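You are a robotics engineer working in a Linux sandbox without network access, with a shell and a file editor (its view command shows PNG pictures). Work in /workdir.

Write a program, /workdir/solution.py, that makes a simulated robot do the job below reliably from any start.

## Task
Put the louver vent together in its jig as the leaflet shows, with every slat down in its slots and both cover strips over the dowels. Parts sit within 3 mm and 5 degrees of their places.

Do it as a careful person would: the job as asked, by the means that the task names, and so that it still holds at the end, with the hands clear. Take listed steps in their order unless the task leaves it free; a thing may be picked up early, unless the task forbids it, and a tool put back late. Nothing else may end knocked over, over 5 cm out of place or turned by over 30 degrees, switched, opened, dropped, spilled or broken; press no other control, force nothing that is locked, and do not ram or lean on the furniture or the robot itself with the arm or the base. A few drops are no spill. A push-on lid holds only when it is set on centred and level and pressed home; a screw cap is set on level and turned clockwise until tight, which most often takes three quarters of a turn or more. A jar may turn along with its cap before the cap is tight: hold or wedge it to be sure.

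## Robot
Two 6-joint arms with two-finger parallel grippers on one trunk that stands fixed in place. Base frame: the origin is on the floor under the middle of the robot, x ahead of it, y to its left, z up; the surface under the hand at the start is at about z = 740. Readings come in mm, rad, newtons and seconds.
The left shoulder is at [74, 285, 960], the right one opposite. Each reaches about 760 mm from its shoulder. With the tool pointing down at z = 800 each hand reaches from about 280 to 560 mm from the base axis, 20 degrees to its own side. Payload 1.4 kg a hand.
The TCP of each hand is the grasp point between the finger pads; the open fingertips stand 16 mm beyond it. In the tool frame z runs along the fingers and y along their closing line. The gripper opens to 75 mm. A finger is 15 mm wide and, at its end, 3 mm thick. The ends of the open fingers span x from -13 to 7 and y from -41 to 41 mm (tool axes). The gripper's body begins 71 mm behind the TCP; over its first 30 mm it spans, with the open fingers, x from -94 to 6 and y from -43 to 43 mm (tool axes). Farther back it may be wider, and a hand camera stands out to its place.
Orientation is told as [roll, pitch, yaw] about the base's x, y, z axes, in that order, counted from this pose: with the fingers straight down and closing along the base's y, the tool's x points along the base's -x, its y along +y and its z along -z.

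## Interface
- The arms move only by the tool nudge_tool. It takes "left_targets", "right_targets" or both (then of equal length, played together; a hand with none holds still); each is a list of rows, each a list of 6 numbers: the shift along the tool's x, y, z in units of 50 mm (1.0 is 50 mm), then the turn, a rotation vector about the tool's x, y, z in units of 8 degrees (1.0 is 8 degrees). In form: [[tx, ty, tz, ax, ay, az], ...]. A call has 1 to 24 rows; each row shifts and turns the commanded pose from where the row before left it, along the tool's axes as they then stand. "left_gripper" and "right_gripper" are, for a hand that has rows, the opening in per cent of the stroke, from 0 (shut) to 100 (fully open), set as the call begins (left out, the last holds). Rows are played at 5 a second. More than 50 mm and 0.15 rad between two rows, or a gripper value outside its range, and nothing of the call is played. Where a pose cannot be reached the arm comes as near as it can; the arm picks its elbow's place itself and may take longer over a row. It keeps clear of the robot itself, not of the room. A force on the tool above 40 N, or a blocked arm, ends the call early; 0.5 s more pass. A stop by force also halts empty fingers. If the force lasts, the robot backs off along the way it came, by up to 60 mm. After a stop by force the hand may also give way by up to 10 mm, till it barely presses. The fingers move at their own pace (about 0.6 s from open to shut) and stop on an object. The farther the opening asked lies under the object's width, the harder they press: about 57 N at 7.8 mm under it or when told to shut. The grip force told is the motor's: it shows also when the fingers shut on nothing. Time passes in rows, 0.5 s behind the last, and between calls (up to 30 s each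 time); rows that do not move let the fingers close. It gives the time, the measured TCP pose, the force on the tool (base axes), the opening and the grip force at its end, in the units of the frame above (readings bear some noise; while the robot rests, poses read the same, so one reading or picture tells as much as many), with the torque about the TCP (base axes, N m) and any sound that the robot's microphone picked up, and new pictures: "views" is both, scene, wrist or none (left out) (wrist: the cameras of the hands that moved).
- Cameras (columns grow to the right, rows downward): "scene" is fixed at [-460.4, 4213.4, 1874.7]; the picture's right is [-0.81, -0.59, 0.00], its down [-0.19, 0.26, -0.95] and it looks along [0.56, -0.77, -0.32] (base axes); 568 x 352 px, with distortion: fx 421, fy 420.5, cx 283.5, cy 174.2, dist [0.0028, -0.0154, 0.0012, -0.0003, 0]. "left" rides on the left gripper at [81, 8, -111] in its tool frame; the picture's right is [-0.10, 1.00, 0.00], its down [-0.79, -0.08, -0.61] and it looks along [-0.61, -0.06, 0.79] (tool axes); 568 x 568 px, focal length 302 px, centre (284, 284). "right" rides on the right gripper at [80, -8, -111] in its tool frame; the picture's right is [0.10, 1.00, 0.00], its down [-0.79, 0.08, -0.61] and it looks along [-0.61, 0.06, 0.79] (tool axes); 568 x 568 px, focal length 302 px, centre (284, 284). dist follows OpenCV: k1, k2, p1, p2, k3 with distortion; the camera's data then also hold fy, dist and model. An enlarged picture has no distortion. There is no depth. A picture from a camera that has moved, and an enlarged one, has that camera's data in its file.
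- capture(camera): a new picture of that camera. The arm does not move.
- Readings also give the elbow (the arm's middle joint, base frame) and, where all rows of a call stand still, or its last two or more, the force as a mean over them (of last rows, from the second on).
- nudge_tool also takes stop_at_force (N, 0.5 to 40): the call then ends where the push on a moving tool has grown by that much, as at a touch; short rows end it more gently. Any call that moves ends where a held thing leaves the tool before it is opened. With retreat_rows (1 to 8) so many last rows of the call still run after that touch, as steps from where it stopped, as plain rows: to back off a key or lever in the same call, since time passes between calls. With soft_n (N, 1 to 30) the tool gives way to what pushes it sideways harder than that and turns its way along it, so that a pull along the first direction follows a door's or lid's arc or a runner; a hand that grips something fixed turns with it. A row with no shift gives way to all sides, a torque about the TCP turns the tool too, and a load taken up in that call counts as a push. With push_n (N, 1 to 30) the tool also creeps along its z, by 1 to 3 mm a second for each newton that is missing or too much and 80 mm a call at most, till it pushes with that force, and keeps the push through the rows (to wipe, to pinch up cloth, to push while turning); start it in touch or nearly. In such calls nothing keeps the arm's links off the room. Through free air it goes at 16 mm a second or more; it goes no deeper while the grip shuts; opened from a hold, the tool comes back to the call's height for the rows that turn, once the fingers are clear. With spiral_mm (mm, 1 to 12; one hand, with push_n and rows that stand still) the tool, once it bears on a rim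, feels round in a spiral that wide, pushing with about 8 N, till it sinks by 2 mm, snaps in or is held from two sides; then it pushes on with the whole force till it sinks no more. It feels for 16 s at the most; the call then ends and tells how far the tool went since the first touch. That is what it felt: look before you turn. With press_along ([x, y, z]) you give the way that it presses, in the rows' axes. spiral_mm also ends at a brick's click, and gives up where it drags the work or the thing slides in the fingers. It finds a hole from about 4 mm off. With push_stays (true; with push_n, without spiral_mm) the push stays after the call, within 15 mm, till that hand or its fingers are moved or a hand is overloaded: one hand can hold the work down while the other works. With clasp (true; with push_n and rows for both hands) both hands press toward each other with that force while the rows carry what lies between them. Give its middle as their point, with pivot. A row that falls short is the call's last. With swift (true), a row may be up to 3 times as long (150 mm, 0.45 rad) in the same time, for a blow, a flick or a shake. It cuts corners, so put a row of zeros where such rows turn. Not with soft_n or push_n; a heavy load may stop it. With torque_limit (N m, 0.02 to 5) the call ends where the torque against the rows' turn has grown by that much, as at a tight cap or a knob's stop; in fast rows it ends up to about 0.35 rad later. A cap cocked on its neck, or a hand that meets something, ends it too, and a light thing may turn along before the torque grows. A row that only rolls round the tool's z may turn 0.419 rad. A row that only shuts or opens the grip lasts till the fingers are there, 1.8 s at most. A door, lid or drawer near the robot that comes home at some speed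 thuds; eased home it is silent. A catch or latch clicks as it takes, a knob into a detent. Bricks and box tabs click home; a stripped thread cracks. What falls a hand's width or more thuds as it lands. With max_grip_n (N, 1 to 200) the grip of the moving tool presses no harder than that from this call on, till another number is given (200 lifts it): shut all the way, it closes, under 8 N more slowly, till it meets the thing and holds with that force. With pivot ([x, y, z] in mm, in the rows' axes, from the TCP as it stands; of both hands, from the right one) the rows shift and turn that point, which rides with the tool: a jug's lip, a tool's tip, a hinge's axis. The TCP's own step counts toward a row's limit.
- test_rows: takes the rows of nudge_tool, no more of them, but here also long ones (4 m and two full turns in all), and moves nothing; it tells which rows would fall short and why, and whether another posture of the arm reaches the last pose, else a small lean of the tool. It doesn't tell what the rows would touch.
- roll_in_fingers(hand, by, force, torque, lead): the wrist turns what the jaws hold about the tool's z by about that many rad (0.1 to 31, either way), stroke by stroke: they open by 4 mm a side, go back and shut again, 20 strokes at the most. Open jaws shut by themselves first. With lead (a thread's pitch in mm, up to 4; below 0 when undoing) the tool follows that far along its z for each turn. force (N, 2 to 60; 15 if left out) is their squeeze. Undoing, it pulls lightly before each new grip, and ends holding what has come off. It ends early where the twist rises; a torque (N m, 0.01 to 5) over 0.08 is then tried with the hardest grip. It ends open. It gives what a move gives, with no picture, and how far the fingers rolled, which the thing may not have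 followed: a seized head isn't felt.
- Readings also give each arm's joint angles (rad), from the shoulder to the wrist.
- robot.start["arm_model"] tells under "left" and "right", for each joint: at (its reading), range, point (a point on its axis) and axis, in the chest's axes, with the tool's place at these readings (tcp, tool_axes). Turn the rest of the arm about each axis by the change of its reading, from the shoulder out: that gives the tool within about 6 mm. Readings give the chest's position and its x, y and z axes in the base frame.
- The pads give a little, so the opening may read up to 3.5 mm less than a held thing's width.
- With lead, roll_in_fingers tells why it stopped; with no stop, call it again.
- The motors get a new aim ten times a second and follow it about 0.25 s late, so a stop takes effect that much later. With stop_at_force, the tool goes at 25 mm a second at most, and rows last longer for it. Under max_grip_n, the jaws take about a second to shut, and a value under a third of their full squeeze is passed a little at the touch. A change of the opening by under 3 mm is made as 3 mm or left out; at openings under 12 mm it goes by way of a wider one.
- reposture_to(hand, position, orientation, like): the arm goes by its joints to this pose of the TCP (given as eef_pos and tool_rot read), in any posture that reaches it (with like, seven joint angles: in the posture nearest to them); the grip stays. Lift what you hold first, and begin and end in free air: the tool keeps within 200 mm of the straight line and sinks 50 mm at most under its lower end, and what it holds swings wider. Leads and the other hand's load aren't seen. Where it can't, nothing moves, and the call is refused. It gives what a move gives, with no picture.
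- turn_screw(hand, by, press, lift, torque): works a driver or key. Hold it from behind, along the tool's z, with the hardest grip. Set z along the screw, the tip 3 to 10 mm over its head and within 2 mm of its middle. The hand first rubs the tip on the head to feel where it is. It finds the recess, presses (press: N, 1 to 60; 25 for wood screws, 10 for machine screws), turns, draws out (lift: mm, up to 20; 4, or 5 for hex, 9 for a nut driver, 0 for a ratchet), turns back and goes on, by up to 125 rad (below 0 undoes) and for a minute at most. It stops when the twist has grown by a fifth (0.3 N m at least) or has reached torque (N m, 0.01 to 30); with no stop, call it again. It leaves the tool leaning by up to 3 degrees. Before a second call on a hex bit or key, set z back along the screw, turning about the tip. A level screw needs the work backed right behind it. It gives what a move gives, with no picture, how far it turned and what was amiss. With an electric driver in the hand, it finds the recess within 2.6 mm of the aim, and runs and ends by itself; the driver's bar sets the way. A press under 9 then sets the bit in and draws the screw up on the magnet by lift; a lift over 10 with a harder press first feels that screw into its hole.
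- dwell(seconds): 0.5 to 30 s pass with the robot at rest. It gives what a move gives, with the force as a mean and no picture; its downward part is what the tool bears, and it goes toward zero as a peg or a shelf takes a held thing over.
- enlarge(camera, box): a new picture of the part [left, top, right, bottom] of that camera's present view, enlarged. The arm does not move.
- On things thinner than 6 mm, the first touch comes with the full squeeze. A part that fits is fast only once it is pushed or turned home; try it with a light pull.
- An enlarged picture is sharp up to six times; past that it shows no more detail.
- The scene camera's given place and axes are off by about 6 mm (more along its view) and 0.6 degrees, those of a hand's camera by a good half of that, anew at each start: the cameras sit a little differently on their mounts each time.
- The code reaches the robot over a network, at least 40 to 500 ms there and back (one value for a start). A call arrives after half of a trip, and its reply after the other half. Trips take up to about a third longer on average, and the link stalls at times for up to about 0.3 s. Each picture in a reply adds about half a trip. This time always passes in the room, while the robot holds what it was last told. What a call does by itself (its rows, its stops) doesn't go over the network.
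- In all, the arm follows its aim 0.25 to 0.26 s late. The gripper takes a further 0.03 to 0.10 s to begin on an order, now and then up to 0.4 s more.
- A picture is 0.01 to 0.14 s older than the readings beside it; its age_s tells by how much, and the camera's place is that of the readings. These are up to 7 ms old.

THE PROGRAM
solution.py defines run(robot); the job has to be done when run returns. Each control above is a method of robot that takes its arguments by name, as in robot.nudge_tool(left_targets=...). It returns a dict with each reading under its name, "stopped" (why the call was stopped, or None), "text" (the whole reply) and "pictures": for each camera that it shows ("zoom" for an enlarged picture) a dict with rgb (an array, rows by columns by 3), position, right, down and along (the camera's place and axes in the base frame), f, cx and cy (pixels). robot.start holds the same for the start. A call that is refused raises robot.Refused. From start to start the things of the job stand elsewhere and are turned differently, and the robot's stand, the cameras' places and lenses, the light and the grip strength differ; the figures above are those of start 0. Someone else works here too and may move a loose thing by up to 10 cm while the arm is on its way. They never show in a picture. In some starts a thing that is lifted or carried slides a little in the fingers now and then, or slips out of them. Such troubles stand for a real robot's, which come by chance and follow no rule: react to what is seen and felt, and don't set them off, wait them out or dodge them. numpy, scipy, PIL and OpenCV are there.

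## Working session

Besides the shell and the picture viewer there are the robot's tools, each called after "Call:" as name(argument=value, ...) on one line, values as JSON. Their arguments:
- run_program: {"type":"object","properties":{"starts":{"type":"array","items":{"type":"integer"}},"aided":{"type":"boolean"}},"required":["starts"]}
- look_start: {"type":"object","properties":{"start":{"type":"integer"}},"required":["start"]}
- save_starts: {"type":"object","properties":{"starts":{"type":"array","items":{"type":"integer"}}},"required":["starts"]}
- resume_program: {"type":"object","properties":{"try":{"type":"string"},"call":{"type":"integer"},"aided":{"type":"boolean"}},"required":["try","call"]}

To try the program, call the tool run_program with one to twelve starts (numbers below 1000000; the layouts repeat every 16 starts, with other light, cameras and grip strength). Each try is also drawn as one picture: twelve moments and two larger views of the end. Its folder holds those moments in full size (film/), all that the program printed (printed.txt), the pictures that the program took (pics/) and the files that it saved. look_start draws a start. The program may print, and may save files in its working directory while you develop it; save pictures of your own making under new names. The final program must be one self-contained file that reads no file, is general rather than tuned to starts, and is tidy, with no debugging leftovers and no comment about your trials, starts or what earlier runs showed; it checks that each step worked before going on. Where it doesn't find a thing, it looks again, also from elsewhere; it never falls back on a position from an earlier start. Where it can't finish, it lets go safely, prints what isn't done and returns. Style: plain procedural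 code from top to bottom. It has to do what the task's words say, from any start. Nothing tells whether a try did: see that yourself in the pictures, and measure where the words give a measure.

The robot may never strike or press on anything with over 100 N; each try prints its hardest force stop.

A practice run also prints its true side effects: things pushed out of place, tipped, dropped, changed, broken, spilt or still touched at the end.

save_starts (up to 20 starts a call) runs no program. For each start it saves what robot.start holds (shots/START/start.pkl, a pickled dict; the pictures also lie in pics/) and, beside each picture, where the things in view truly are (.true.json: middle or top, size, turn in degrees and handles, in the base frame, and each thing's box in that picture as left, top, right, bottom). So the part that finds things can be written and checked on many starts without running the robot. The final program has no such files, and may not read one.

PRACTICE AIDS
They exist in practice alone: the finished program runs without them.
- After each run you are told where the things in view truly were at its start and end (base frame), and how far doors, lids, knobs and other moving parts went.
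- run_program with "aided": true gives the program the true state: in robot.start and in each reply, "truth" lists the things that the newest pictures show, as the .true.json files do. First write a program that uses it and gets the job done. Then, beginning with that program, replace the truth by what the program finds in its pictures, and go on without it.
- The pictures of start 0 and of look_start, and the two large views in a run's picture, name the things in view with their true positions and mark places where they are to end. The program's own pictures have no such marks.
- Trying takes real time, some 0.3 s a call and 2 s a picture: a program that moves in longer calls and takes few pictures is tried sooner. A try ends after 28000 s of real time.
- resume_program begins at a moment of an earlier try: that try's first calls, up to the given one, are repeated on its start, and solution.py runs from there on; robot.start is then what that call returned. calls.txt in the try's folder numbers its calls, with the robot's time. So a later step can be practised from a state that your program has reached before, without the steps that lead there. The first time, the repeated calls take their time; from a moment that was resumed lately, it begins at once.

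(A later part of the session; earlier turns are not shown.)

Call:
run_program(starts=[1000,1011,1012,1013,1014,1015,1016,1032], aided=true)

```text
start 1000: the program ran to its end; ended at 2011 s after 888 calls; force stops 0; side effects: none; picture: runs/030_start1000/film.png
truly, at the start (base frame, mm): slotted stile middle [526.0, 78.0, 759.0], turned -89.0 degrees; short rail middle [491.0, -271.0, 759.0], turned -95.0 degrees; cover strip middle [424.0, 434.0, 746.0], turned 0.0 degrees; slotted stile middle [366.0, 341.0, 759.0], turned -8.0 degrees; short rail middle [664.0, -325.0, 759.0], turned 46.0 degrees; cover strip middle [424.0, 551.0, 746.0], turned -20.0 degrees; louver slat middle [197.0, -249.0, 766.0], turned 90.0 degrees; louver slat middle [225.0, -248.0, 766.0], turned 90.0 degrees; louver slat middle [253.0, -246.0, 766.0], turned 90.0 degrees; louver slat middle [281.0, -245.0, 766.0], turned 90.0 degrees; louver slat middle [309.0, -244.0, 766.0], turned 90.0 degrees; louver slat middle [337.0, -242.0, 766.0], turned 90.0 degrees; louver slat middle [365.0, -241.0, 766.0], turned 90.0 degrees; louver slat middle [393.0, -239.0, 766.0], turned 90.0 degrees; dowel middle [257.0, -383.0, 774.0], turned -110.0 degrees; dowel middle [299.0, -399.0, 774.0], turned -110.0 degrees
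truly, at the end (base frame, mm): slotted stile middle [258.0, 71.0, 771.0], turned -90.0 degrees; short rail middle [360.0, 220.0, 771.0], turned 0.0 degrees; cover strip middle [460.0, 70.0, 796.0], turned -90.0 degrees; slotted stile middle [461.0, 71.0, 771.0], turned -90.0 degrees; short rail middle [360.0, -79.0, 771.0], turned 0.0 degrees; cover strip middle [258.0, 71.0, 796.0], turned -90.0 degrees; louver slat middle [360.0, -36.0, 772.0], turned -90.0 degrees; louver slat middle [360.0, -5.0, 772.0], turned -90.0 degrees; louver slat middle [360.0, 25.0, 772.0], turned -90.0 degrees; louver slat middle [359.0, 56.0, 772.0], turned -90.0 degrees; louver slat middle [359.0, 86.0, 772.0], turned -90.0 degrees; louver slat middle [360.0, 117.0, 772.0], turned -90.0 degrees; louver slat middle [360.0, 147.0, 772.0], turned -90.0 degrees; louver slat middle [361.0, 178.0, 772.0], turned -90.0 degrees; dowel middle [461.0, 219.0, 781.0], turned 104.0 degrees; dowel middle [461.0, -79.0, 781.0], turned 65.0 degrees
seated 18

start 1011: the program ran to its end; ended at 2309 s after 1004 calls; force stops 1, the hardest at 40 N; side effects: none; picture: runs/030_start1011/film.png
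truly, at the start (base frame, mm): slotted stile middle [510.0, 323.0, 759.0], turned 3.0 degrees; short rail middle [469.0, -478.0, 759.0], turned -2.0 degrees; cover strip middle [520.0, 453.0, 746.0], turned 0.0 degrees; slotted stile middle [506.0, 399.0, 759.0], turned -1.0 degrees; short rail middle [730.0, -306.0, 759.0], turned -146.0 degrees; cover strip middle [622.0, 582.0, 746.0], turned -163.0 degrees; louver slat middle [375.0, -218.0, 766.0], turned 90.0 degrees; louver slat middle [403.0, -219.0, 766.0], turned 179.0 degrees; louver slat middle [431.0, -220.0, 766.0], turned 90.0 degrees; louver slat middle [459.0, -221.0, 766.0], turned 90.0 degrees; louver slat middle [487.0, -221.0, 766.0], turned 90.0 degrees; louver slat middle [515.0, -222.0, 766.0], turned 90.0 degrees; louver slat middle [543.0, -223.0, 766.0], turned 90.0 degrees; louver slat middle [571.0, -224.0, 766.0], turned 90.0 degrees; dowel middle [417.0, -356.0, 774.0], turned -93.0 degrees; dowel middle [462.0, -358.0, 774.0], turned -93.0 degrees
truly, at the end (base frame, mm): slotted stile middle [409.0, 70.0, 771.0], turned -90.0 degrees; short rail middle [509.0, 219.0, 771.0], turned 180.0 degrees; cover strip middle [611.0, 69.0, 796.0], turned -90.0 degrees; slotted stile middle [611.0, 70.0, 771.0], turned -90.0 degrees; short rail middle [510.0, -79.0, 771.0], turned 180.0 degrees; cover strip middle [410.0, 70.0, 796.0], turned 90.0 degrees; louver slat middle [509.0, 178.0, 772.0], turned -90.0 degrees; louver slat middle [509.0, 147.0, 772.0], turned -90.0 degrees; louver slat middle [510.0, 117.0, 772.0], turned -90.0 degrees; louver slat middle [509.0, 86.0, 772.0], turned -90.0 degrees; louver slat middle [510.0, 56.0, 772.0], turned -90.0 degrees; louver slat middle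 [510.0, 25.0, 772.0], turned -90.0 degrees; louver slat middle [510.0, -5.0, 772.0], turned -90.0 degrees; louver slat middle [510.0, -36.0, 772.0], turned -90.0 degrees; dowel middle [611.0, -79.0, 781.0], turned -60.0 degrees; dowel middle [409.0, -78.0, 781.0], turned 104.0 degrees
seated 18

start 1012: the program ran to its end; ended at 2740 s after 1215 calls; force stops 0; side effects: none; picture: runs/030_start1012/film.png
truly, at the start (base frame, mm): slotted stile middle [526.0, 349.0, 759.0], turned 0.0 degrees; short rail middle [709.0, -89.0, 759.0], turned 93.0 degrees; cover strip middle [635.0, 487.0, 746.0], turned 5.0 degrees; slotted stile middle [555.0, 412.0, 759.0], turned -3.0 degrees; short rail middle [544.0, -415.0, 759.0], turned 176.0 degrees; louver slat middle [351.0, -186.0, 766.0], turned 90.0 degrees; louver slat middle [379.0, -189.0, 766.0], turned 90.0 degrees; louver slat middle [407.0, -192.0, 766.0], turned 90.0 degrees; louver slat middle [435.0, -195.0, 766.0], turned 90.0 degrees; louver slat middle [463.0, -198.0, 766.0], turned 90.0 degrees; louver slat middle [491.0, -201.0, 766.0], turned 90.0 degrees; louver slat middle [518.0, -203.0, 766.0], turned 90.0 degrees; louver slat middle [546.0, -206.0, 766.0], turned 90.0 degrees; dowel middle [360.0, -331.0, 774.0], turned -96.0 degrees; dowel middle [404.0, -336.0, 774.0], turned -96.0 degrees; dowel middle [449.0, -341.0, 774.0], turned -96.0 degrees
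truly, at the end (base frame, mm): slotted stile middle [408.0, 120.0, 771.0], turned -90.0 degrees; short rail middle [510.0, -29.0, 771.0], turned 0.0 degrees; cover strip middle [611.0, 121.0, 796.0], turned -90.0 degrees; slotted stile middle [611.0, 121.0, 771.0], turned -90.0 degrees; short rail middle [509.0, 270.0, 771.0], turned 0.0 degrees; cover strip middle [408.0, 121.0, 796.0], turned 90.0 degrees; louver slat middle [510.0, 167.0, 772.0], turned -90.0 degrees; louver slat middle [510.0, 136.0, 772.0], turned -90.0 degrees; louver slat middle [510.0, 106.0, 772.0], turned -90.0 degrees; louver slat middle [511.0, 75.0, 772.0], turned -90.0 degrees; louver slat middle [509.0, 45.0, 772.0], turned -90.0 degrees; louver slat middle [510.0, 14.0, 772.0], turned -90.0 degrees; dowel middle [409.0, -28.0, 781.0], turned -77.0 degrees; dowel middle [611.0, -29.0, 781.0], turned -150.0 degrees; dowel block middle [428.0, -338.0, 751.0], turned -96.0 degrees
seated 18

start 1013: the program ran to its end; ended at 3142 s after 1194 calls; force stops 0; side effects: none; picture: runs/030_start1013/film.png
truly, at the start (base frame, mm): slotted stile middle [487.0, 304.0, 759.0], turned -1.0 degrees; short rail middle [565.0, -267.0, 759.0], turned -89.0 degrees; cover strip middle [621.0, 448.0, 746.0], turned 2.0 degrees; slotted stile middle [455.0, 372.0, 759.0], turned 0.0 degrees; short rail middle [623.0, -70.0, 759.0], turned -90.0 degrees; cover strip middle [556.0, 553.0, 746.0], turned 4.0 degrees; louver slat middle [298.0, -261.0, 766.0], turned -173.0 degrees; louver slat middle [326.0, -258.0, 766.0], turned 179.0 degrees; louver slat middle [354.0, -255.0, 766.0], turned 179.0 degrees; louver slat middle [382.0, -252.0, 766.0], turned 179.0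 degrees; louver slat middle [410.0, -249.0, 766.0], turned 179.0 degrees; louver slat middle [438.0, -246.0, 766.0], turned 179.0 degrees; louver slat middle [465.0, -243.0, 766.0], turned 179.0 degrees; louver slat middle [493.0, -240.0, 766.0], turned 179.0 degrees; dowel middle [362.0, -452.0, 774.0], turned -75.0 degrees; dowel middle [406.0, -440.0, 774.0], turned -75.0 degrees
truly, at the end (base frame, mm): slotted stile middle [358.0, 70.0, 771.0], turned -90.0 degrees; short rail middle [460.0, 219.0, 771.0], turned 0.0 degrees; cover strip middle [359.0, 70.0, 796.0], turned -90.0 degrees; slotted stile middle [561.0, 70.0, 771.0], turned -90.0 degrees; short rail middle [460.0, -79.0, 771.0], turned -180.0 degrees; cover strip middle [560.0, 70.0, 796.0], turned -90.0 degrees; louver slat middle [460.0, 178.0, 772.0], turned -90.0 degrees; louver slat middle [459.0, 147.0, 772.0], turned -90.0 degrees; louver slat middle [459.0, 117.0, 772.0], turned -90.0 degrees; louver slat middle [459.0, 86.0, 772.0], turned -90.0 degrees; louver slat middle [459.0, 56.0, 772.0], turned -90.0 degrees; louver slat middle [460.0, 25.0, 772.0], turned -90.0 degrees; louver slat middle [459.0, -5.0, 772.0], turned -90.0 degrees; louver slat middle [460.0, -36.0, 772.0], turned -90.0 degrees; dowel middle [561.0, 220.0, 781.0], turned 30.0 degrees; dowel middle [359.0, 219.0, 781.0], turned -74.0 degrees
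seated 18

start 1014: the program ran to its end; ended at 2203 s after 1006 calls; force stops 0; side effects: none; picture: runs/030_start1014/film.png
truly, at the start (base frame, mm): slotted stile middle [520.0, 331.0, 759.0], turned 1.0 degrees; short rail middle [562.0, -225.0, 759.0], turned -90.0 degrees; cover strip middle [470.0, 494.0, 746.0], turned 1.0 degrees; slotted stile middle [530.0, 394.0, 759.0], turned -2.0 degrees; short rail middle [699.0, -230.0, 759.0], turned -121.0 degrees; cover strip middle [488.0, 583.0, 746.0], turned -11.0 degrees; louver slat middle [305.0, -203.0, 766.0], turned 0.0 degrees; louver slat middle [333.0, -201.0, 766.0], turned 90.0 degrees; louver slat middle [361.0, -199.0, 766.0], turned 90.0 degrees; louver slat middle [388.0, -197.0, 766.0], turned 0.0 degrees; louver slat middle [416.0, -195.0, 766.0], turned 0.0 degrees; louver slat middle [444.0, -193.0, 766.0], turned 90.0 degrees; louver slat middle [472.0, -192.0, 766.0], turned 0.0 degrees; louver slat middle [500.0, -190.0, 766.0], turned 0.0 degrees; dowel middle [310.0, -389.0, 774.0], turned -78.0 degrees; dowel middle [354.0, -380.0, 774.0], turned -78.0 degrees
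truly, at the end (base frame, mm): slotted stile middle [358.0, 121.0, 771.0], turned -90.0 degrees; short rail middle [459.0, 270.0, 771.0], turned 0.0 degrees; cover strip middle [560.0, 121.0, 796.0], turned -90.0 degrees; slotted stile middle [561.0, 121.0, 771.0], turned -90.0 degrees; short rail middle [459.0, -29.0, 771.0], turned 180.0 degrees; cover strip middle [358.0, 120.0, 796.0], turned -90.0 degrees; louver slat middle [460.0, 197.0, 772.0], turned -90.0 degrees; louver slat middle [459.0, 167.0, 772.0], turned -90.0 degrees; louver slat middle [460.0, 136.0, 772.0], turned -90.0 degrees; louver slat middle [460.0, 106.0, 772.0], turned -90.0 degrees; louver slat middle [459.0, 75.0, 772.0], turned -90.0 degrees; louver slat middle [461.0, 45.0, 772.0], turned -90.0 degrees; louver slat middle [459.0, 14.0, 772.0], turned -90.0 degrees; dowel middle [359.0, -28.0, 781.0], turned -29.0 degrees; dowel middle [561.0, -29.0, 781.0], turned -59.0 degrees; dowel block middle [375.0, -375.0, 751.0], turned -78.0 degrees
seated 18

start 1015: the program ran to its end; ended at 1888 s after 852 calls; force stops 0; side effects: none; picture: runs/030_start1015/film.png
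truly, at the start (base frame, mm): slotted stile middle [402.0, 338.0, 759.0], turned 1.0 degrees; short rail middle [511.0, -151.0, 759.0], turned -99.0 degrees; cover strip middle [463.0, 649.0, 746.0], turned -174.0 degrees; slotted stile middle [394.0, 457.0, 759.0], turned 1.0 degrees; short rail middle [639.0, -154.0, 759.0], turned 77.0 degrees; cover strip middle [409.0, 551.0, 746.0], turned -174.0 degrees; louver slat middle [212.0, -199.0, 766.0], turned 179.0 degrees; louver slat middle [240.0, -201.0, 766.0], turned 178.0 degrees; louver slat middle [268.0, -202.0, 766.0], turned 176.0 degrees; louver slat middle [296.0, -204.0, 766.0], turned 179.0 degrees; louver slat middle [324.0, -206.0, 766.0], turned 179.0 degrees; louver slat middle [352.0, -207.0, 766.0], turned 176.0 degrees; louver slat middle [380.0, -209.0, 766.0], turned 179.0 degrees; louver slat middle [408.0, -211.0, 766.0], turned 179.0 degrees; dowel middle [369.0, -403.0, 774.0], turned -64.0 degrees; dowel middle [409.0, -383.0, 774.0], turned -64.0 degrees
truly, at the end (base frame, mm): slotted stile middle [258.0, 120.0, 771.0], turned -90.0 degrees; short rail middle [359.0, 269.0, 771.0], turned 0.0 degrees; cover strip middle [258.0, 121.0, 796.0], turned 90.0 degrees; slotted stile middle [461.0, 120.0, 771.0], turned -90.0 degrees; short rail middle [360.0, -29.0, 771.0], turned 180.0 degrees; cover strip middle [460.0, 120.0, 796.0], turned 90.0 degrees; louver slat middle [360.0, 14.0, 772.0], turned -90.0 degrees; louver slat middle [359.0, 45.0, 772.0], turned -90.0 degrees; louver slat middle [359.0, 75.0, 772.0], turned -90.0 degrees; louver slat middle [359.0, 106.0, 772.0], turned -90.0 degrees; louver slat middle [359.0, 136.0, 772.0], turned -90.0 degrees; louver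 slat middle [359.0, 167.0, 772.0], turned -90.0 degrees; louver slat middle [360.0, 197.0, 772.0], turned -90.0 degrees; dowel middle [461.0, -29.0, 781.0], turned -165.0 degrees; dowel middle [259.0, -28.0, 781.0], turned -30.0 degrees; dowel block middle [428.0, -373.0, 751.0], turned -64.0 degrees
seated 18

start 1016: the program ran to its end; ended at 1871 s after 845 calls; force stops 0; side effects: none; picture: runs/030_start1016/film.png
truly, at the start (base frame, mm): slotted stile middle [526.0, 78.0, 759.0], turned -89.0 degrees; short rail middle [491.0, -271.0, 759.0], turned -95.0 degrees; cover strip middle [424.0, 434.0, 746.0], turned 0.0 degrees; slotted stile middle [366.0, 341.0, 759.0], turned -8.0 degrees; short rail middle [664.0, -325.0, 759.0], turned 46.0 degrees; cover strip middle [424.0, 551.0, 746.0], turned -20.0 degrees; louver slat middle [197.0, -249.0, 766.0], turned 90.0 degrees; louver slat middle [225.0, -248.0, 766.0], turned 90.0 degrees; louver slat middle [253.0, -246.0, 766.0], turned 90.0 degrees; louver slat middle [281.0, -245.0, 766.0], turned 90.0 degrees; louver slat middle [309.0, -244.0, 766.0], turned 90.0 degrees; louver slat middle [337.0, -242.0, 766.0], turned 90.0 degrees; louver slat middle [365.0, -241.0, 766.0], turned 90.0 degrees; louver slat middle [393.0, -239.0, 766.0], turned 90.0 degrees; dowel middle [257.0, -383.0, 774.0], turned -110.0 degrees; dowel middle [299.0, -399.0, 774.0], turned -110.0 degrees
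truly, at the end (base frame, mm): slotted stile middle [258.0, 70.0, 771.0], turned -90.0 degrees; short rail middle [360.0, 220.0, 771.0], turned 180.0 degrees; cover strip middle [460.0, 70.0, 796.0], turned -90.0 degrees; slotted stile middle [461.0, 70.0, 771.0], turned -90.0 degrees; short rail middle [360.0, -79.0, 771.0], turned 0.0 degrees; cover strip middle [259.0, 71.0, 796.0], turned -90.0 degrees; louver slat middle [361.0, -36.0, 772.0], turned -90.0 degrees; louver slat middle [360.0, -5.0, 772.0], turned -90.0 degrees; louver slat middle [359.0, 25.0, 772.0], turned -90.0 degrees; louver slat middle [360.0, 56.0, 772.0], turned -90.0 degrees; louver slat middle [360.0, 86.0, 772.0], turned -90.0 degrees; louver slat middle [360.0, 117.0, 772.0], turned -90.0 degrees; louver slat middle [361.0, 147.0, 772.0], turned -90.0 degrees; louver slat middle [361.0, 178.0, 772.0], turned -90.0 degrees; dowel middle [461.0, -79.0, 781.0], turned 62.0 degrees; dowel middle [259.0, -79.0, 781.0], turned 75.0 degrees
seated 18

start 1032: the program ran to its end; ended at 2197 s after 987 calls; force stops 0; side effects: none; picture: runs/030_start1032/film.png
truly, at the start (base frame, mm): slotted stile middle [526.0, 78.0, 759.0], turned -89.0 degrees; short rail middle [491.0, -271.0, 759.0], turned -95.0 degrees; cover strip middle [424.0, 434.0, 746.0], turned 0.0 degrees; slotted stile middle [366.0, 341.0, 759.0], turned -8.0 degrees; short rail middle [664.0, -325.0, 759.0], turned 46.0 degrees; cover strip middle [424.0, 551.0, 746.0], turned -20.0 degrees; louver slat middle [197.0, -249.0, 766.0], turned 90.0 degrees; louver slat middle [225.0, -248.0, 766.0], turned 90.0 degrees; louver slat middle [253.0, -246.0, 766.0], turned 90.0 degrees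; louver slat middle [281.0, -245.0, 766.0], turned 90.0 degrees; louver slat middle [309.0, -244.0, 766.0], turned 90.0 degrees; louver slat middle [337.0, -242.0, 766.0], turned 90.0 degrees; louver slat middle [365.0, -241.0, 766.0], turned 90.0 degrees; louver slat middle [393.0, -239.0, 766.0], turned 90.0 degrees; dowel middle [257.0, -383.0, 774.0], turned -110.0 degrees; dowel middle [299.0, -399.0, 774.0], turned -110.0 degrees
truly, at the end (base frame, mm): slotted stile middle [258.0, 71.0, 771.0], turned -90.0 degrees; short rail middle [360.0, 220.0, 771.0], turned 180.0 degrees; cover strip middle [424.0, 434.0, 746.0], turned 0.0 degrees; slotted stile middle [462.0, 71.0, 771.0], turned -90.0 degrees; short rail middle [360.0, -79.0, 771.0], turned 0.0 degrees; cover strip middle [424.0, 551.0, 746.0], turned -20.0 degrees; louver slat middle [360.0, -5.0, 772.0], turned -90.0 degrees; louver slat middle [359.0, 25.0, 772.0], turned -90.0 degrees; louver slat middle [360.0, 56.0, 772.0], turned -90.0 degrees; louver slat middle [360.0, 86.0, 772.0], turned -90.0 degrees; louver slat middle [361.0, 117.0, 772.0], turned -90.0 degrees; louver slat middle [359.0, 147.0, 772.0], turned -90.0 degrees; louver slat middle [361.0, 178.0, 772.0], turned -90.0 degrees; dowel middle [461.0, -79.0, 781.0], turned 60.0 degrees; dowel middle [259.0, -79.0, 781.0], turned 75.0 degrees; dowel block middle [319.0, -408.0, 751.0], turned -110.0 degrees
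Stopped: no way to take it was found. Not done: slat 8 from the left, far strip, near strip.
seated 15
```

```bash
cd /workdir; python3 tools/sum.py 030 | cut -c1-420; echo; awk -F'[][]' '$2>=835' runs/030_start1032/trace.txt | grep -v "  off" | cut -c1-170 | head -50
```

```text
start1000 ['[888] END 18 t=2220 cpu=110 rss=483'] legs 41
     [759] glide : arm was stopped
     worst [(2.3, 'slat 1 from the left'), (99, 'near left dowel')]
start1011 ['[1004] END 18 t=2609 cpu=114 rss=395'] legs 44
     [477] glide : arm was stopped; [523] put_in : slat 8 did not go in; [547] put_in : slat 8 did not go in
     worst [(1.9, 'slat 7 from the left'), (2.1, 'far strip')]
start1012 ['[1215] END 18 t=2855 cpu=173 rss=394'] legs 52
     [219] take : fingers missed rail 2; [220] search ['rail 2']; [245] search ['rail 2']; [271] search ['rail 2']; [890] take : slat 1 was not where it had been; [891] search ['comb']; [918] take : slat 1 was not where it had been; [919] search ['comb']; [981] search ['slat 1']; [1007] take : fingers missed slat 1; [1008] search ['slat 1']; [1073] take : fingers missed strip 2; [1074] search ['strip 2']; [1103] go :
     worst [(2.2, 'slat 7 from the left'), (2.3, 'slat 6 from the left')]
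start1013 ['[1194] END 18 t=3370 cpu=217 rss=430'] legs 63
     [100] glide : arm was stopped; [102] search ['near stile']; [125] take : near stile was not where it had been; [126] search ['near stile']; [265] go : arm was stopped; [267] search ['rail 1']; [465] go : arm was stopped; [467] search ['dowel 2']; [767] put_in : slat 3 did not go in; [1076] go : there is no free way; [1077] go : there is no free way; [1078] go : there is no free way; [1079] go : there is no free 
     worst [(2.2, 'slat 5 from the left'), (2.2, 'slat 7 from the left')]
start1014 ['[1006] END 18 t=2429 cpu=111 rss=434'] legs 47
     [52] take : far stile was not where it had been; [53] search ['far stile']; [229] glide : arm was stopped; [231] search ['rail 2']; [827] glide : arm was stopped; [829] search ['slat 8']
     worst [(1.8, 'slat 5 from the left'), (2.4, 'slat 7 from the left')]
start1015 ['[852] END 18 t=2153 cpu=85 rss=473'] legs 40
     
     worst [(2.2, 'slat 7 from the left'), (2.5, 'slat 1 from the left')]
start1016 ['[845] END 18 t=2158 cpu=97 rss=514'] legs 40
     
     worst [(99, 'near left dowel'), (99, 'near right dowel')]
start1032 ['[987] END 15 t=2314 cpu=132 rss=503'] legs 44
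     [668] go : arm was stopped; [670] search ['slat 3']; [708] take : slat 3 was not where it had been; [719] take : fingers missed slat 3; [725] take : slat 3 was not where it had been; [730] take : slat 3 was not where it had been; [752] search ['slat 3']; [828] take : slat 2 was not where it had been; [829] search ['comb']; [909] glide : arm was stopped; [956] go : arm was stopped; [957] next_leg : no way to take
     worst [(99, 'slat 7 from the left'), (99, 'slat 8 from the left')]

[837]   find ['comb'] False [] v 196 197
[842]   find ['comb'] False [] v 196 198
[847]   find ['comb'] False [] v 196 199
[848]   park ['left']
[892]   find ['comb'] True [('comb', [273.0, -244.0, 750.0], -88)] v 196 212
[894] LEG slat 2 right cost 1.9 tip [-0.7  0.   7.5] z [0.21, 0.0, -0.98] open 26 askew 4 lift 1.5 rel 22
[899]   refit slat 2 True v [214] moved [-0.  0.  0. -0.  0.  0.] tally [37, 42, 2, 2]
[899]   path right 26 False 2.0
[899]   park ['left']
[905]   refit slat 2 True v [216] moved [-0.  0. -0.  0.  0.  0.] tally [36, 45, 8, 18]
[905]   path right 26 False 1.8
[905]   park ['left']
[909]   TEXT right hand out of reach, approached as far as the arm can: row 6 (row 6: the arm would meet the robot's body; short by 3.0 mm and 0.0 rad)
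[909] SETBACK in glide : the arm was stopped
[910] LEG slat 2 right cost 2.3 tip [-0.7  0.   7.5] z [0.21, 0.0, -0.98] open 26 askew 8 lift 1.5 rel 22
[916]   refit slat 2 True v [218] moved [ 0.  0.  0. -0. -0. -0.] tally [38, 43, 2, 2]
[921]   refit slat 2 True v [220] moved [ 0. -0.  0. -0. -0. -0.] tally [26, 32, 7, 12]
[926]   grip r 0 -> 5.0 56.2N
[929] LEG slat 2 right cost 0.0 tip [-0.7  0.   7.5] z [0.21, 0.0, -0.98] lift 1.5 rel 21
[938]   refit slat 2 True v [221, 222] moved [ 2.2 -0.3  2.1  1.1  0.3  0.1] tally [49, 53, 10, 12] [28, 38, 2, 4]
[947]   refit slat 2 True v [223, 224] moved [ 0.3  0.  -0.7  0.3  0.  -0. ] tally [30, 33, 0, 0] [19, 24, 1, 2]
[948]   grip r 21 -> 21.1 0.0N
[954]   refit slat 2 True v [225, 227] moved [-0.   0.  -1.4  2.1  0.   0. ] tally [31, 33, 0, 0] [22, 35, 0, 0]
[954] SEAT 15 slat 8 from the left t=2261 cpu=118
[955] LEG slat 1 right cost 10.3 tip [-0.7  0.   7.5] z [0.21, 0.0, -0.98] open 26 askew 20 lift 26.0 rel 15
[956]   TEXT right hand out of reach, approached as far as the arm can: row 24 (row 24: the arm would meet the robot's body; short by 6.0 mm and 0.035 rad)
[956] SETBACK in go : the arm was stopped
[957] SETBACK in next_leg : no way to take it was found
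[958] SETBACK in next_leg : no way to take it was found
[959] SETBACK in next_leg : no way to take it was found
[960] SETBACK in next_leg : no way to take it was found
[961] SETBACK in next_leg : no way to take it was found
[962] SETBACK in next_leg : no way to take it was found
[963] SETBACK in next_leg : no way to take it was found
[964] SETBACK in next_leg : no way to take it was found
[965] SETBACK in next_leg : no way to take it was found
[966] SETBACK in next_leg : no way to take it was found
[967] SETBACK in next_leg : no way to take it was found
[968] SETBACK in next_leg : no way to take it was found
[969] SETBACK in next_leg : no way to take it was found
[970] SETBACK in next_leg : no way to take it was found
[971] SETBACK in next_leg : no way to take it was found
[972] SETBACK in next_leg : no way to take it was found
[973] SETBACK in next_leg : no way to take it was found
[974] SETBACK in next_leg : no way to take it was found
[975] SETBACK in next_leg : no way to take it was found
[976] SETBACK in next_leg : no way to take it was found
[977] SETBACK in next_leg : no way to take it was found
[978] SETBACK in next_leg : no way to take it was found
[979] SETBACK in next_leg : no way to take it was found
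```

```bash
cd /workdir && cp clean_029.py solution.py && diff -r src src_029 && echo same && wc -l solution.py src/*.py && ls runs | tail -30
```

```text
same
  2434 solution.py
   213 src/a_head.py
   168 src/b_models.py
   145 src/c_filter.py
   638 src/d_vision.py
   303 src/e_motion.py
   149 src/f_views.py
   291 src/g_grasps.py
   527 src/h_job.py
  4868 total
024_start406
024_start407
024_start409
024_start410
024_start413
024_start415
025_start401
026_start403
027_start403
028_start409
029_start1000
029_start1001
029_start1002
029_start1003
029_start1004
029_start1005
029_start1006
029_start1007
029_start1008
029_start1009
029_start1010
029_start1011
030_start1000
030_start1011
030_start1012
030_start1013
030_start1014
030_start1015
030_start1016
030_start1032
```

```bash
cd /workdir && cat src/g_grasps.py
```

```text
# ---------------------------------------------------------------- grasps and seats
# A grasp is the tool's pose in the part's frame. A seat's frame lies where the part's middle is to
# end, x along the part, y outward and z against the way in.

# Per kind: how deep the fingertips go, the off-centre distance that costs one point, the hover height.
HANDLING = {'near stile': (22, 50, 32), 'far stile': (22, 50, 32), 'rail': (22, 50, 42), 'strip': (20, 65, 36),
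            'slat': (12, 45, 62), 'dowel': (14, 30, 55)}
EXTRA_LEG = 7.0
BLOCKED = 40.0    # the cost of a grasp that would swing a part against something
DOWEL_PUSHES = (4, 9, 14, 18, 22, 25, 28, 30, 32, 33, 33, 33)    # N, one after the other till it is home
GIVE = 0.25    # mm per N by which the hand gives way unread


def symmetries(kind):
    if kind == 'dowel':
        roll, flip = grid(np.arange(0, 360, 15), (0, 180))
        return spin(x=roll) @ spin(z=flip)
    count = {'rail': 2, 'strip': 4, 'slat': 4}.get(kind, 1)
    return spin([0, 0, 180, 0], [0, 0, 0, 180], [0, 180, 0, 0])[:count]


def grasps(kind):
    """The grasps that differ by more than a symmetry, with their widths and costs."""
    depth, lever, _ = HANDLING[kind]
    x, y, z = MODEL[kind]['half']
    if kind == 'dowel':
        pitch = np.r_[np.arange(-60, 61, 15), np.tile([-105, -90, -75, 75, 90, 105], 2)]
        offset = np.r_[np.full(9, x - depth / 2), np.repeat([x - 11, 0], 6)]
        pad = np.where(np.abs(pitch) > 70, 12, 16 - depth / 2)
        across = shift(offset) @ spin(y=pitch - 90) @ shift(1, 0, -pad)
        side, pad = grid((1, -4), (13, 15.5))
        by_ends = spin(z=90) @ shift(side, 0, -pad)
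        widths = np.repeat([2 * y, 2 * x], [len(across), len(by_ends)])
        return np.vstack([across, by_ends]), widths, np.r_[np.minimum((pitch / 30) ** 2, 5), 8 + np.abs(side) / 4]
    rolls = (0, 90) if len(symmetries(kind)) == 4 else (0, 90, 180, 270)
    flips = (0, 180) if len(symmetries(kind)) == 1 else (0,)
    roll, flip, offset, pitch = grid(rolls, flips, np.linspace(12 - x, x - 12, 15), (-45, -35, -24, -12, 0, 12, 24, 35))
    across, high = np.where(roll % 180, z, y), np.where(roll % 180, y, z)
    tips = high - np.minimum(depth, 2 * high - np.minimum(high / 2.4, 2.5)) + 7.7 * np.abs(np.sin(np.radians(pitch)))
    G = spin(x=roll) @ shift(offset, 0, tips) @ spin(z=flip) @ spin(y=180 + pitch) @ shift(0.7, 0, -16)
    return G, 2 * across, (offset / lever) ** 2 + (pitch / 35) ** 2 + 2.0 * (roll != 0)


def list_seats():
    """The seats in the jig's frame, in the leaflet's order, each with the points of others that it hangs on."""
    seats = {}

    def seat(title, kind, F, anchors=(), fit=np.eye(4)):
        anchors = [(seats[other], np.array(point, float)) for other, *point in anchors]
        seats[title] = dict(title=title, kind=kind, frame=shift(z=BOARD) @ F, fit=fit, anchors=anchors,
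                            name=None, leg=None)

    x, y = HOLE
    depths, sides = (('far', x), ('near', -x)), (('left', y), ('right', -y))
    for depth, X in depths:
        seat(depth + ' stile', depth + ' stile', shift(X, 0, 19) @ spin(z=-90 * np.sign(X)), fit=spin(z=180 * (X < 0)))
    for side, Y in sides:
        seat(side + ' rail', 'rail', shift(0, Y, 19) @ spin(z=180 * (Y < 0)),
             [(d + ' stile', X, Y, 30) for d, X in depths])
    for (side, Y), (depth, X) in itertools.product(sides, depths):
        seat(f'{depth} {side} dowel', 'dowel', shift(X, Y, 29), [(side + ' rail', X, Y, 50)], spin(y=-90))
    down = (19 - SLOT_FLOOR - 3 * np.sin(np.radians(SLANT))) / np.cos(np.radians(SLANT)) - 18
    for k, top in enumerate(SLOT_TOPS):
        seat(f'slat {k + 1} from the left', 'slat', shift(0, -top, 38) @ spin(x=SLANT) @ shift(0, -0.4, -down),
             [(d + ' stile', X, -top, 50) for d, X in depths])
    for depth, X in depths:
        seat(depth + ' strip', 'strip', shift(X, 0, 44) @ spin(z=-90 * np.sign(X)),
             [(f'{depth} {side} dowel', X, Y, 68) for side, Y in sides])
    return list(seats.values())


def seat_frame(seat):
    """A seat's frame in the room, moved with the parts that it hangs on."""
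    F = seat['frame']
    moves = [put(NODE[other['name']]['T'] @ inv(other['frame'] @ other['fit']), [point])[0] - point
             for other, point in seat['anchors']]
    if moves:
        F = shift(*np.mean(moves, 0)[:2]) @ F
    if len(moves) == 2:
        span = seat['anchors'][1][1] - seat['anchors'][0][1]
        F = frame(F[:3, 3], turn(UP * np.cross(span, moves[1] - moves[0])[2] / (span @ span)) @ F[:3, :3])
    return pose('jig') @ F


def leans(kind):
    """How a part may stand off its seat when it is let go, and what that costs."""
    if kind == 'slat':
        return shift(z=np.array([1.5, 10, 18, 26])), np.array([0, 1, 2, 3])
    strip, (_, y, z) = kind == 'strip', MODEL[kind]['half']
    roll = np.array({'dowel': [0], 'rail': [0, -3, -6]}.get(kind, [0, -3, 3, -6, 6, -9, 9] + [-12, 12] * strip))
    lift = y * np.abs(np.sin(np.radians(roll))) + np.interp(np.abs(roll), (6, 9, 12), (0, 6.3, 8.5)) * strip
    return shift(z=lift - z) @ spin(x=roll) @ shift(z=z), np.abs(roll) / 2.5 + (np.abs(roll) > 6) * strip


def way_out(name):
    """The way in which a part is lifted: up, or a standing slat along its slots. None for a part in a hand."""
    z = pose(name)[:3, 2]
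    if NODE[name]['parent'] in HANDS:
        return None
    return z * np.sign(z[2]) if NODE[name]['kind'] == 'slat' and abs(z[2]) > 0.6 else UP


def back_off(T, mm, way=UP):
    """A tool pose drawn back along a way in the room or, with None, along the fingers."""
    return T @ shift(z=-mm) if way is None else frame(mm * way) @ T


def reach_cost(hand, *tools):
    room = np.min([solve(hand, T)[1] for T in tools], 0)
    return np.where(room > 0, 2 * np.exp(-np.maximum(room, 0) / 8), np.inf)


def best_holds(hand, name, tools, away, costs, widths, spares, room, others=None):
    """For each grasp (first axis) its cheapest variant with room for the open fingers and nothing else between them."""
    best, variant, opening = np.full(len(tools), np.inf), np.zeros(len(tools), int), np.zeros(len(tools))
    g, v = np.nonzero(costs < np.inf)
    costs = costs[g, v] + reach_cost(hand, tools[g, v], away[g, v])
    queue, rest = np.argsort(costs), obstacles([name])
    for _ in range(12):
        queue = queue[costs[queue] < np.minimum(best[g[queue]], best.min() + 10)]
        batch, queue = queue[:150], queue[150:]
        for width, (spare, extra) in itertools.product(np.unique(widths[g[batch]]), spares):
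            k = batch[(widths[g[batch]] == width) & (costs[batch] + extra < best[g[batch]])]
            wide = min(width + spare, STROKE)
            a = solve(hand, np.array([tools[g[k], v[k]], away[g[k], v[k]]]))[0]
            closed = clearance(balls(hand, a[0], width), rest, others)
            for n, free, shut in zip(k, room(balls(hand, a, wide)).min(0), closed):
                total = costs[n] + extra + max(3.5 - free, 0)
                if free > 0.2 and shut > -1.5 and total < best[g[n]]:
                    best[g[n]], variant[g[n]], opening[g[n]] = total, v[n], wide
    return best, variant, opening


def ways_to_take(hand, name, G, widths, costs):
    """Per grasp: the cost, the tool's pose in the part's frame before the fingers shut, and the opening.

    What lies far off may be taken askew: it swings square to the pads as they shut, if it has the room."""
    kind, T, aloft = NODE[name]['kind'], pose(name), NODE[name]['parent'] in HANDS
    rolls, yaws = [0, -8, 8, -16, 16, -23, 23, -30, 30], [0, -14, 14, -28, 28]
    if aloft or kind == 'dowel':
        rolls, yaws = [0], [0] if aloft or abs(T[2, 0]) > 0.5 else yaws + [-42, 42]
    elif kind == 'slat':
        rolls, yaws = [0, -4, 4, -8, 8, -12, 12, -16, 16, -20, 20], [0]
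    s, roll, yaw = grid(np.arange(len(symmetries(kind))), rolls, yaws)
    tools = T @ symmetries(kind)[s] @ G[:, None]
    costs = np.where(aloft | (tools[..., 2, 2] < -0.3), costs[:, None] + np.abs(roll) / 5.5 + np.abs(yaw) / 8, np.inf)
    thick = 4 * MODEL[kind]['half'][1:].prod() / widths
    costs[np.outer(widths / thick, np.abs(np.sin(np.radians(roll)))) > 0.55] = np.inf    # a finger would pass over it
    pads = frame(put(tools, [(-3, 0, 8)])[..., 0, :]) @ spin(z=np.degrees(np.arctan2(T[1, 0], T[0, 0])))
    tools = pads @ shift(z=np.abs(roll) / 7) @ spin(z=yaw) @ spin(x=roll) @ inv(pads) @ tools
    askew = (costs < np.inf) & (yaw != 0)
    swung = put((pads @ spin(z=yaw) @ inv(pads))[askew], marks(name)[::3] + 3 * UP)
    costs[askew] += BLOCKED * (point_clearance(swung, obstacles([name])) < -2)
    bodies, others = obstacles(), present_balls(OTHER[hand], False) if aloft else None

    def room(arms):
        free = clearance(arms, bodies)
        return np.minimum(free - 25, clearance(arms, [(T, kind)], others)) if aloft else free

    spares = ((20, 0), (28, 0.2), (37, 0.4), (13, 0.8), (7, 2.5))
    away, giver = back_off(tools, 35, way_out(name)), others + (others[:, 3:] < 20) * (0, 0, 0, 6) if aloft else None
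    cost, v, opening = best_holds(hand, name, tools, away, costs, widths, spares, room, giver)
    return cost, inv(T) @ tools[np.arange(len(G)), v], opening


def ways_to_seat(hand, name, seat, G, widths, costs):
    """Per grasp: the cost, the part's pose in the seat's frame as it is let go, and the opening."""
    kind, F = NODE[name]['kind'], seat_frame(seat)
    M, extra = leans(kind)
    m, s = grid(np.arange(len(M)), np.arange(len(symmetries(kind))))
    parts = M[m] @ seat['fit'] @ symmetries(kind)[s]
    tools = F @ parts @ G[:, None]
    away = F @ shift(z=HANDLING[kind][2] - 12 - M[m, 2, 3]) @ parts @ G[:, None]
    sideways = np.abs(tools[..., :3, 1] @ F[:3, 2]) < 0.5    # no finger is under the part when it is let go
    costs = np.where(sideways & (tools[..., 2, 2] < -0.2), costs[:, None] + extra[m], np.inf)
    if kind == 'dowel':
        costs = costs + (aims(hand, tools, -DOWEL_PUSHES[-1] * UP)[1] / 0.62) ** 4
    bodies, spares = obstacles([name]), ((16, 0), (9, 0.4))
    cost, v, opening = best_holds(hand, name, tools, away, costs, widths, spares, lambda arms: clearance(arms, bodies))
    return cost, parts[v], opening


def self_clear(kind, G):
    """True where the hand's body and camera keep clear of the part that it holds."""
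    body = np.concatenate([put(G, PALM_BALLS[:, :3]), np.tile(PALM_BALLS[:, 3:], (len(G), 1, 1))], -1)
    return clearance(body + (0, 0, 2000, 0), [(shift(z=2000), kind)]) > 3


def find_stopover(name, G, widths, giver, before, taker, after, aloft):
    """A leg to a place on the table or in the air from which a second grasp gets the part to its seat."""
    rng, kind, count = JOB['rng'], NODE[name]['kind'], 30000
    S, bodies, way = symmetries(kind), obstacles([name]), None if aloft else UP
    i, j = (rng.choice(len(G), count, p=unit(np.exp((c.min() - c) / 6)) ** 2) for c in (before, after))
    if aloft:
        T = frame(rng.uniform((240, -160, 850), (520, 160, 930), (count, 3)), Rotation.random(count, rng).as_matrix())
    else:
        height, (low, high) = TABLE + MODEL[kind]['half'][2], JOB['bench']
        T = level_pose(vacant(name, rng.uniform((*low[:2], 0), (700, high[1], 360), (count, 3)), height), height)
    gives, outline = T @ G[i[:len(T)]], corners(MODEL[kind]['half'] * (not aloft))
    costs = before[i[:len(T)]] + reach_cost(giver, gives, back_off(gives, 45, way))
    costs += EXTRA_LEG + aloft + np.linalg.norm(T[:, :3, 3] - pose(name)[:3, 3], axis=1) / 250
    k = np.flatnonzero((costs < np.inf) & (over_bench(put(T, outline)).min(1) > (40 if aloft else 0)))
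    k = k[point_clearance(marks(name, shift(z=20 * (not aloft)) @ T[k]), bodies) > (30 if aloft else 13)]
    if not len(k):
        return []
    k = rng.choice(k, count)    # each of the places that are left is tried with several second grasps
    T, gives, i = T[k], gives[k], i[k]
    takes = T @ S[rng.integers(len(S), size=count)] @ G[j]
    costs = costs[k] + after[j] + reach_cost(taker, takes, back_off(takes, 45, way))
    k = np.flatnonzero(costs < np.inf)
    if aloft:
        rough = np.vstack([PALM_BALLS[6::3], (0, 0, 8, 9), (-30, 0, -30, 25)])
        giving, taking = put(gives[k], rough[:, :3]), put(takes[k], rough[:, :3])
        apart = np.linalg.norm(giving[:, :, None] - taking[:, None], axis=-1)
        k = k[(apart - rough[:, 3] - rough[:, 3:]).min((1, 2)) > 15]
    for n in k[np.argsort(costs[k])[:400]]:
        giving = balls(giver, solve(giver, gives[n])[0], widths[i[n]] + 16)
        taking = balls(taker, solve(taker, takes[n])[0], widths[j[n]] + 20)
        if (clearance(np.vstack([giving, taking]), bodies) > (30 if aloft else 4)
                and (not aloft or clearance(taking, [], giving) > 8)):
            return [dict(cost=costs[n], hand=giver, grasp=i[n], stopover=T[n], aloft=aloft)]
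    return []


def plan_drag(name):
    """A leg in which shut fingertips press on a part and draw it, trailing, to a free place. None if there is none."""
    rng, count, T, bodies = JOB['rng'], 30000, pose(name), obstacles([name])
    half, legs = MODEL[NODE[name]['kind']]['half'], []
    along, length = rng.uniform(-1, 1, count) * (half[0] - 14), rng.uniform(60, 260, count)
    aside, yaw, roll = rng.uniform(-1, 1, (3, count)) * [[100], [180], [180]]
    touch = frame(put(T, triple(along, 0, 0)) + UP * (half[1:] @ np.abs(T[2, 1:3])))
    R = spin(z=yaw) @ spin(y=rng.uniform(120, 180, count)) @ spin(z=roll)
    tools = shift(z=7 * np.abs(R[:, 2, 0])) @ touch @ R @ shift(0.7, 0, -16)
    heading = np.degrees(np.arctan2(T[1, 0], T[0, 0])) + 180 * (along < 0) + aside
    gone = np.outer(np.linspace(0, 1, 6), length)
    moves = frame(gone[..., None] * spin(z=heading)[:, :3, 0])
    lag = np.tan(np.radians(aside / 2)) * np.exp(-gone * np.abs(along) / (along ** 2 + half[0] ** 2 / 3))
    parts = moves @ touch @ spin(z=aside - 2 * np.degrees(np.arctan(lag))) @ inv(touch) @ T
    ends, outline = (moves[-1] @ touch)[:, :3, 3], marks(name, np.eye(4))[::2]
    for hand in HANDS:
        costs = reach_cost(hand, tools, back_off(tools, 40), moves[-1] @ tools) + length / 200 + 3 * R[:, 2, 2]
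        costs += np.abs(np.linalg.norm((ends - ARM[hand]['base'])[:, :2], axis=1) - 400) / 40
        k = np.flatnonzero((costs < np.inf) & (over_bench(parts[-1, :, :3, 3]) > 10))[:1500]
        room = point_clearance(put(parts[:, k], outline) + 4 * UP, bodies)
        k = k[room.min(0) > np.minimum(room[0], 3) - 1.5]
        k = k[clearance(balls(hand, solve(hand, moves[:, k] @ tools[k])[0], 0), bodies).min(0) > 1]
        costs[k] -= point_clearance(put(parts[-1, k], outline) * (1, 1, 0) + (TABLE + 18) * UP, bodies) / 2
        for n in k:
            legs.append(dict(cost=costs[n], hand=hand, name=name, touch=inv(T) @ tools[n], move=moves[-1, n],
                             goal=parts[-1, n]))
    return min(legs, key=lambda leg: leg['cost'], default=None)


def plan_leg(name, seat, anyhow):
    """The next leg of a part's way to its seat: which hand takes it how, and where it goes. None if there is none.

    With anyhow, a part is taken or handed over even if no way is known to lead on from that grasp."""
    kind, holder = NODE[name]['kind'], NODE[name]['parent']
    G, widths, costs = grasps(kind)
    costs = np.where(self_clear(kind, G), costs + JOB['rng'].uniform(0, len(JOB['setbacks']), len(G)), np.inf)
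    if holder in HANDS:
        G = np.vstack([G, [inv(NODE[name]['T'])]])
        widths, costs = np.r_[widths, ARM[holder]['width']], np.r_[costs, np.inf]
    takes, puts, legs = {}, {}, []
    for hand in HANDS:
        own = np.where(np.arange(len(G)) == len(G) - 1, 0, np.inf)
        takes[hand] = (own,) if hand == holder else ways_to_take(hand, name, G, widths, costs + 5 * (holder in HANDS))
        puts[hand] = ways_to_seat(hand, name, seat, G, widths, takes[hand][0])
        misses = ARM[hand]['misses'] if hand == holder else 0
        legs.append(dict(cost=puts[hand][0].min() + misses ** 2, hand=hand, grasp=puts[hand][0].argmin()))
        if anyhow and holder not in HANDS:
            legs.append(dict(cost=takes[hand][0].min() + 100, hand=hand, grasp=takes[hand][0].argmin()))
        elif anyhow and hand == holder:
            legs += find_stopover(name, G, widths, hand, own, OTHER[hand], costs + 100, True)
    if min(leg['cost'] for leg in legs) > EXTRA_LEG + 2:
        after = {hand: ways_to_seat(hand, name, seat, G, widths, costs)[0] for hand in HANDS}
        for giver, taker, aloft in itertools.product(HANDS, HANDS, (True, False)):
            least = takes[giver][0].min() + after[taker].min() + EXTRA_LEG
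            possible = giver != taker if aloft else kind not in ('slat', 'dowel')
            if possible and least < min(leg['cost'] for leg in legs):
                legs += find_stopover(name, G, widths, giver, takes[giver][0], taker, after[taker], aloft)
    leg = min(legs, key=lambda leg: leg['cost'])
    if np.isinf(leg['cost']):
        return None
    hand, g = leg['hand'], leg['grasp']
    leg.update(name=name, grasp=G[g], width=widths[g], part=puts[hand][1][g], release=puts[hand][2][g])
    if hand != holder:
        leg.update(approach=takes[hand][1][g], opening=takes[hand][2][g])
    return leg
```

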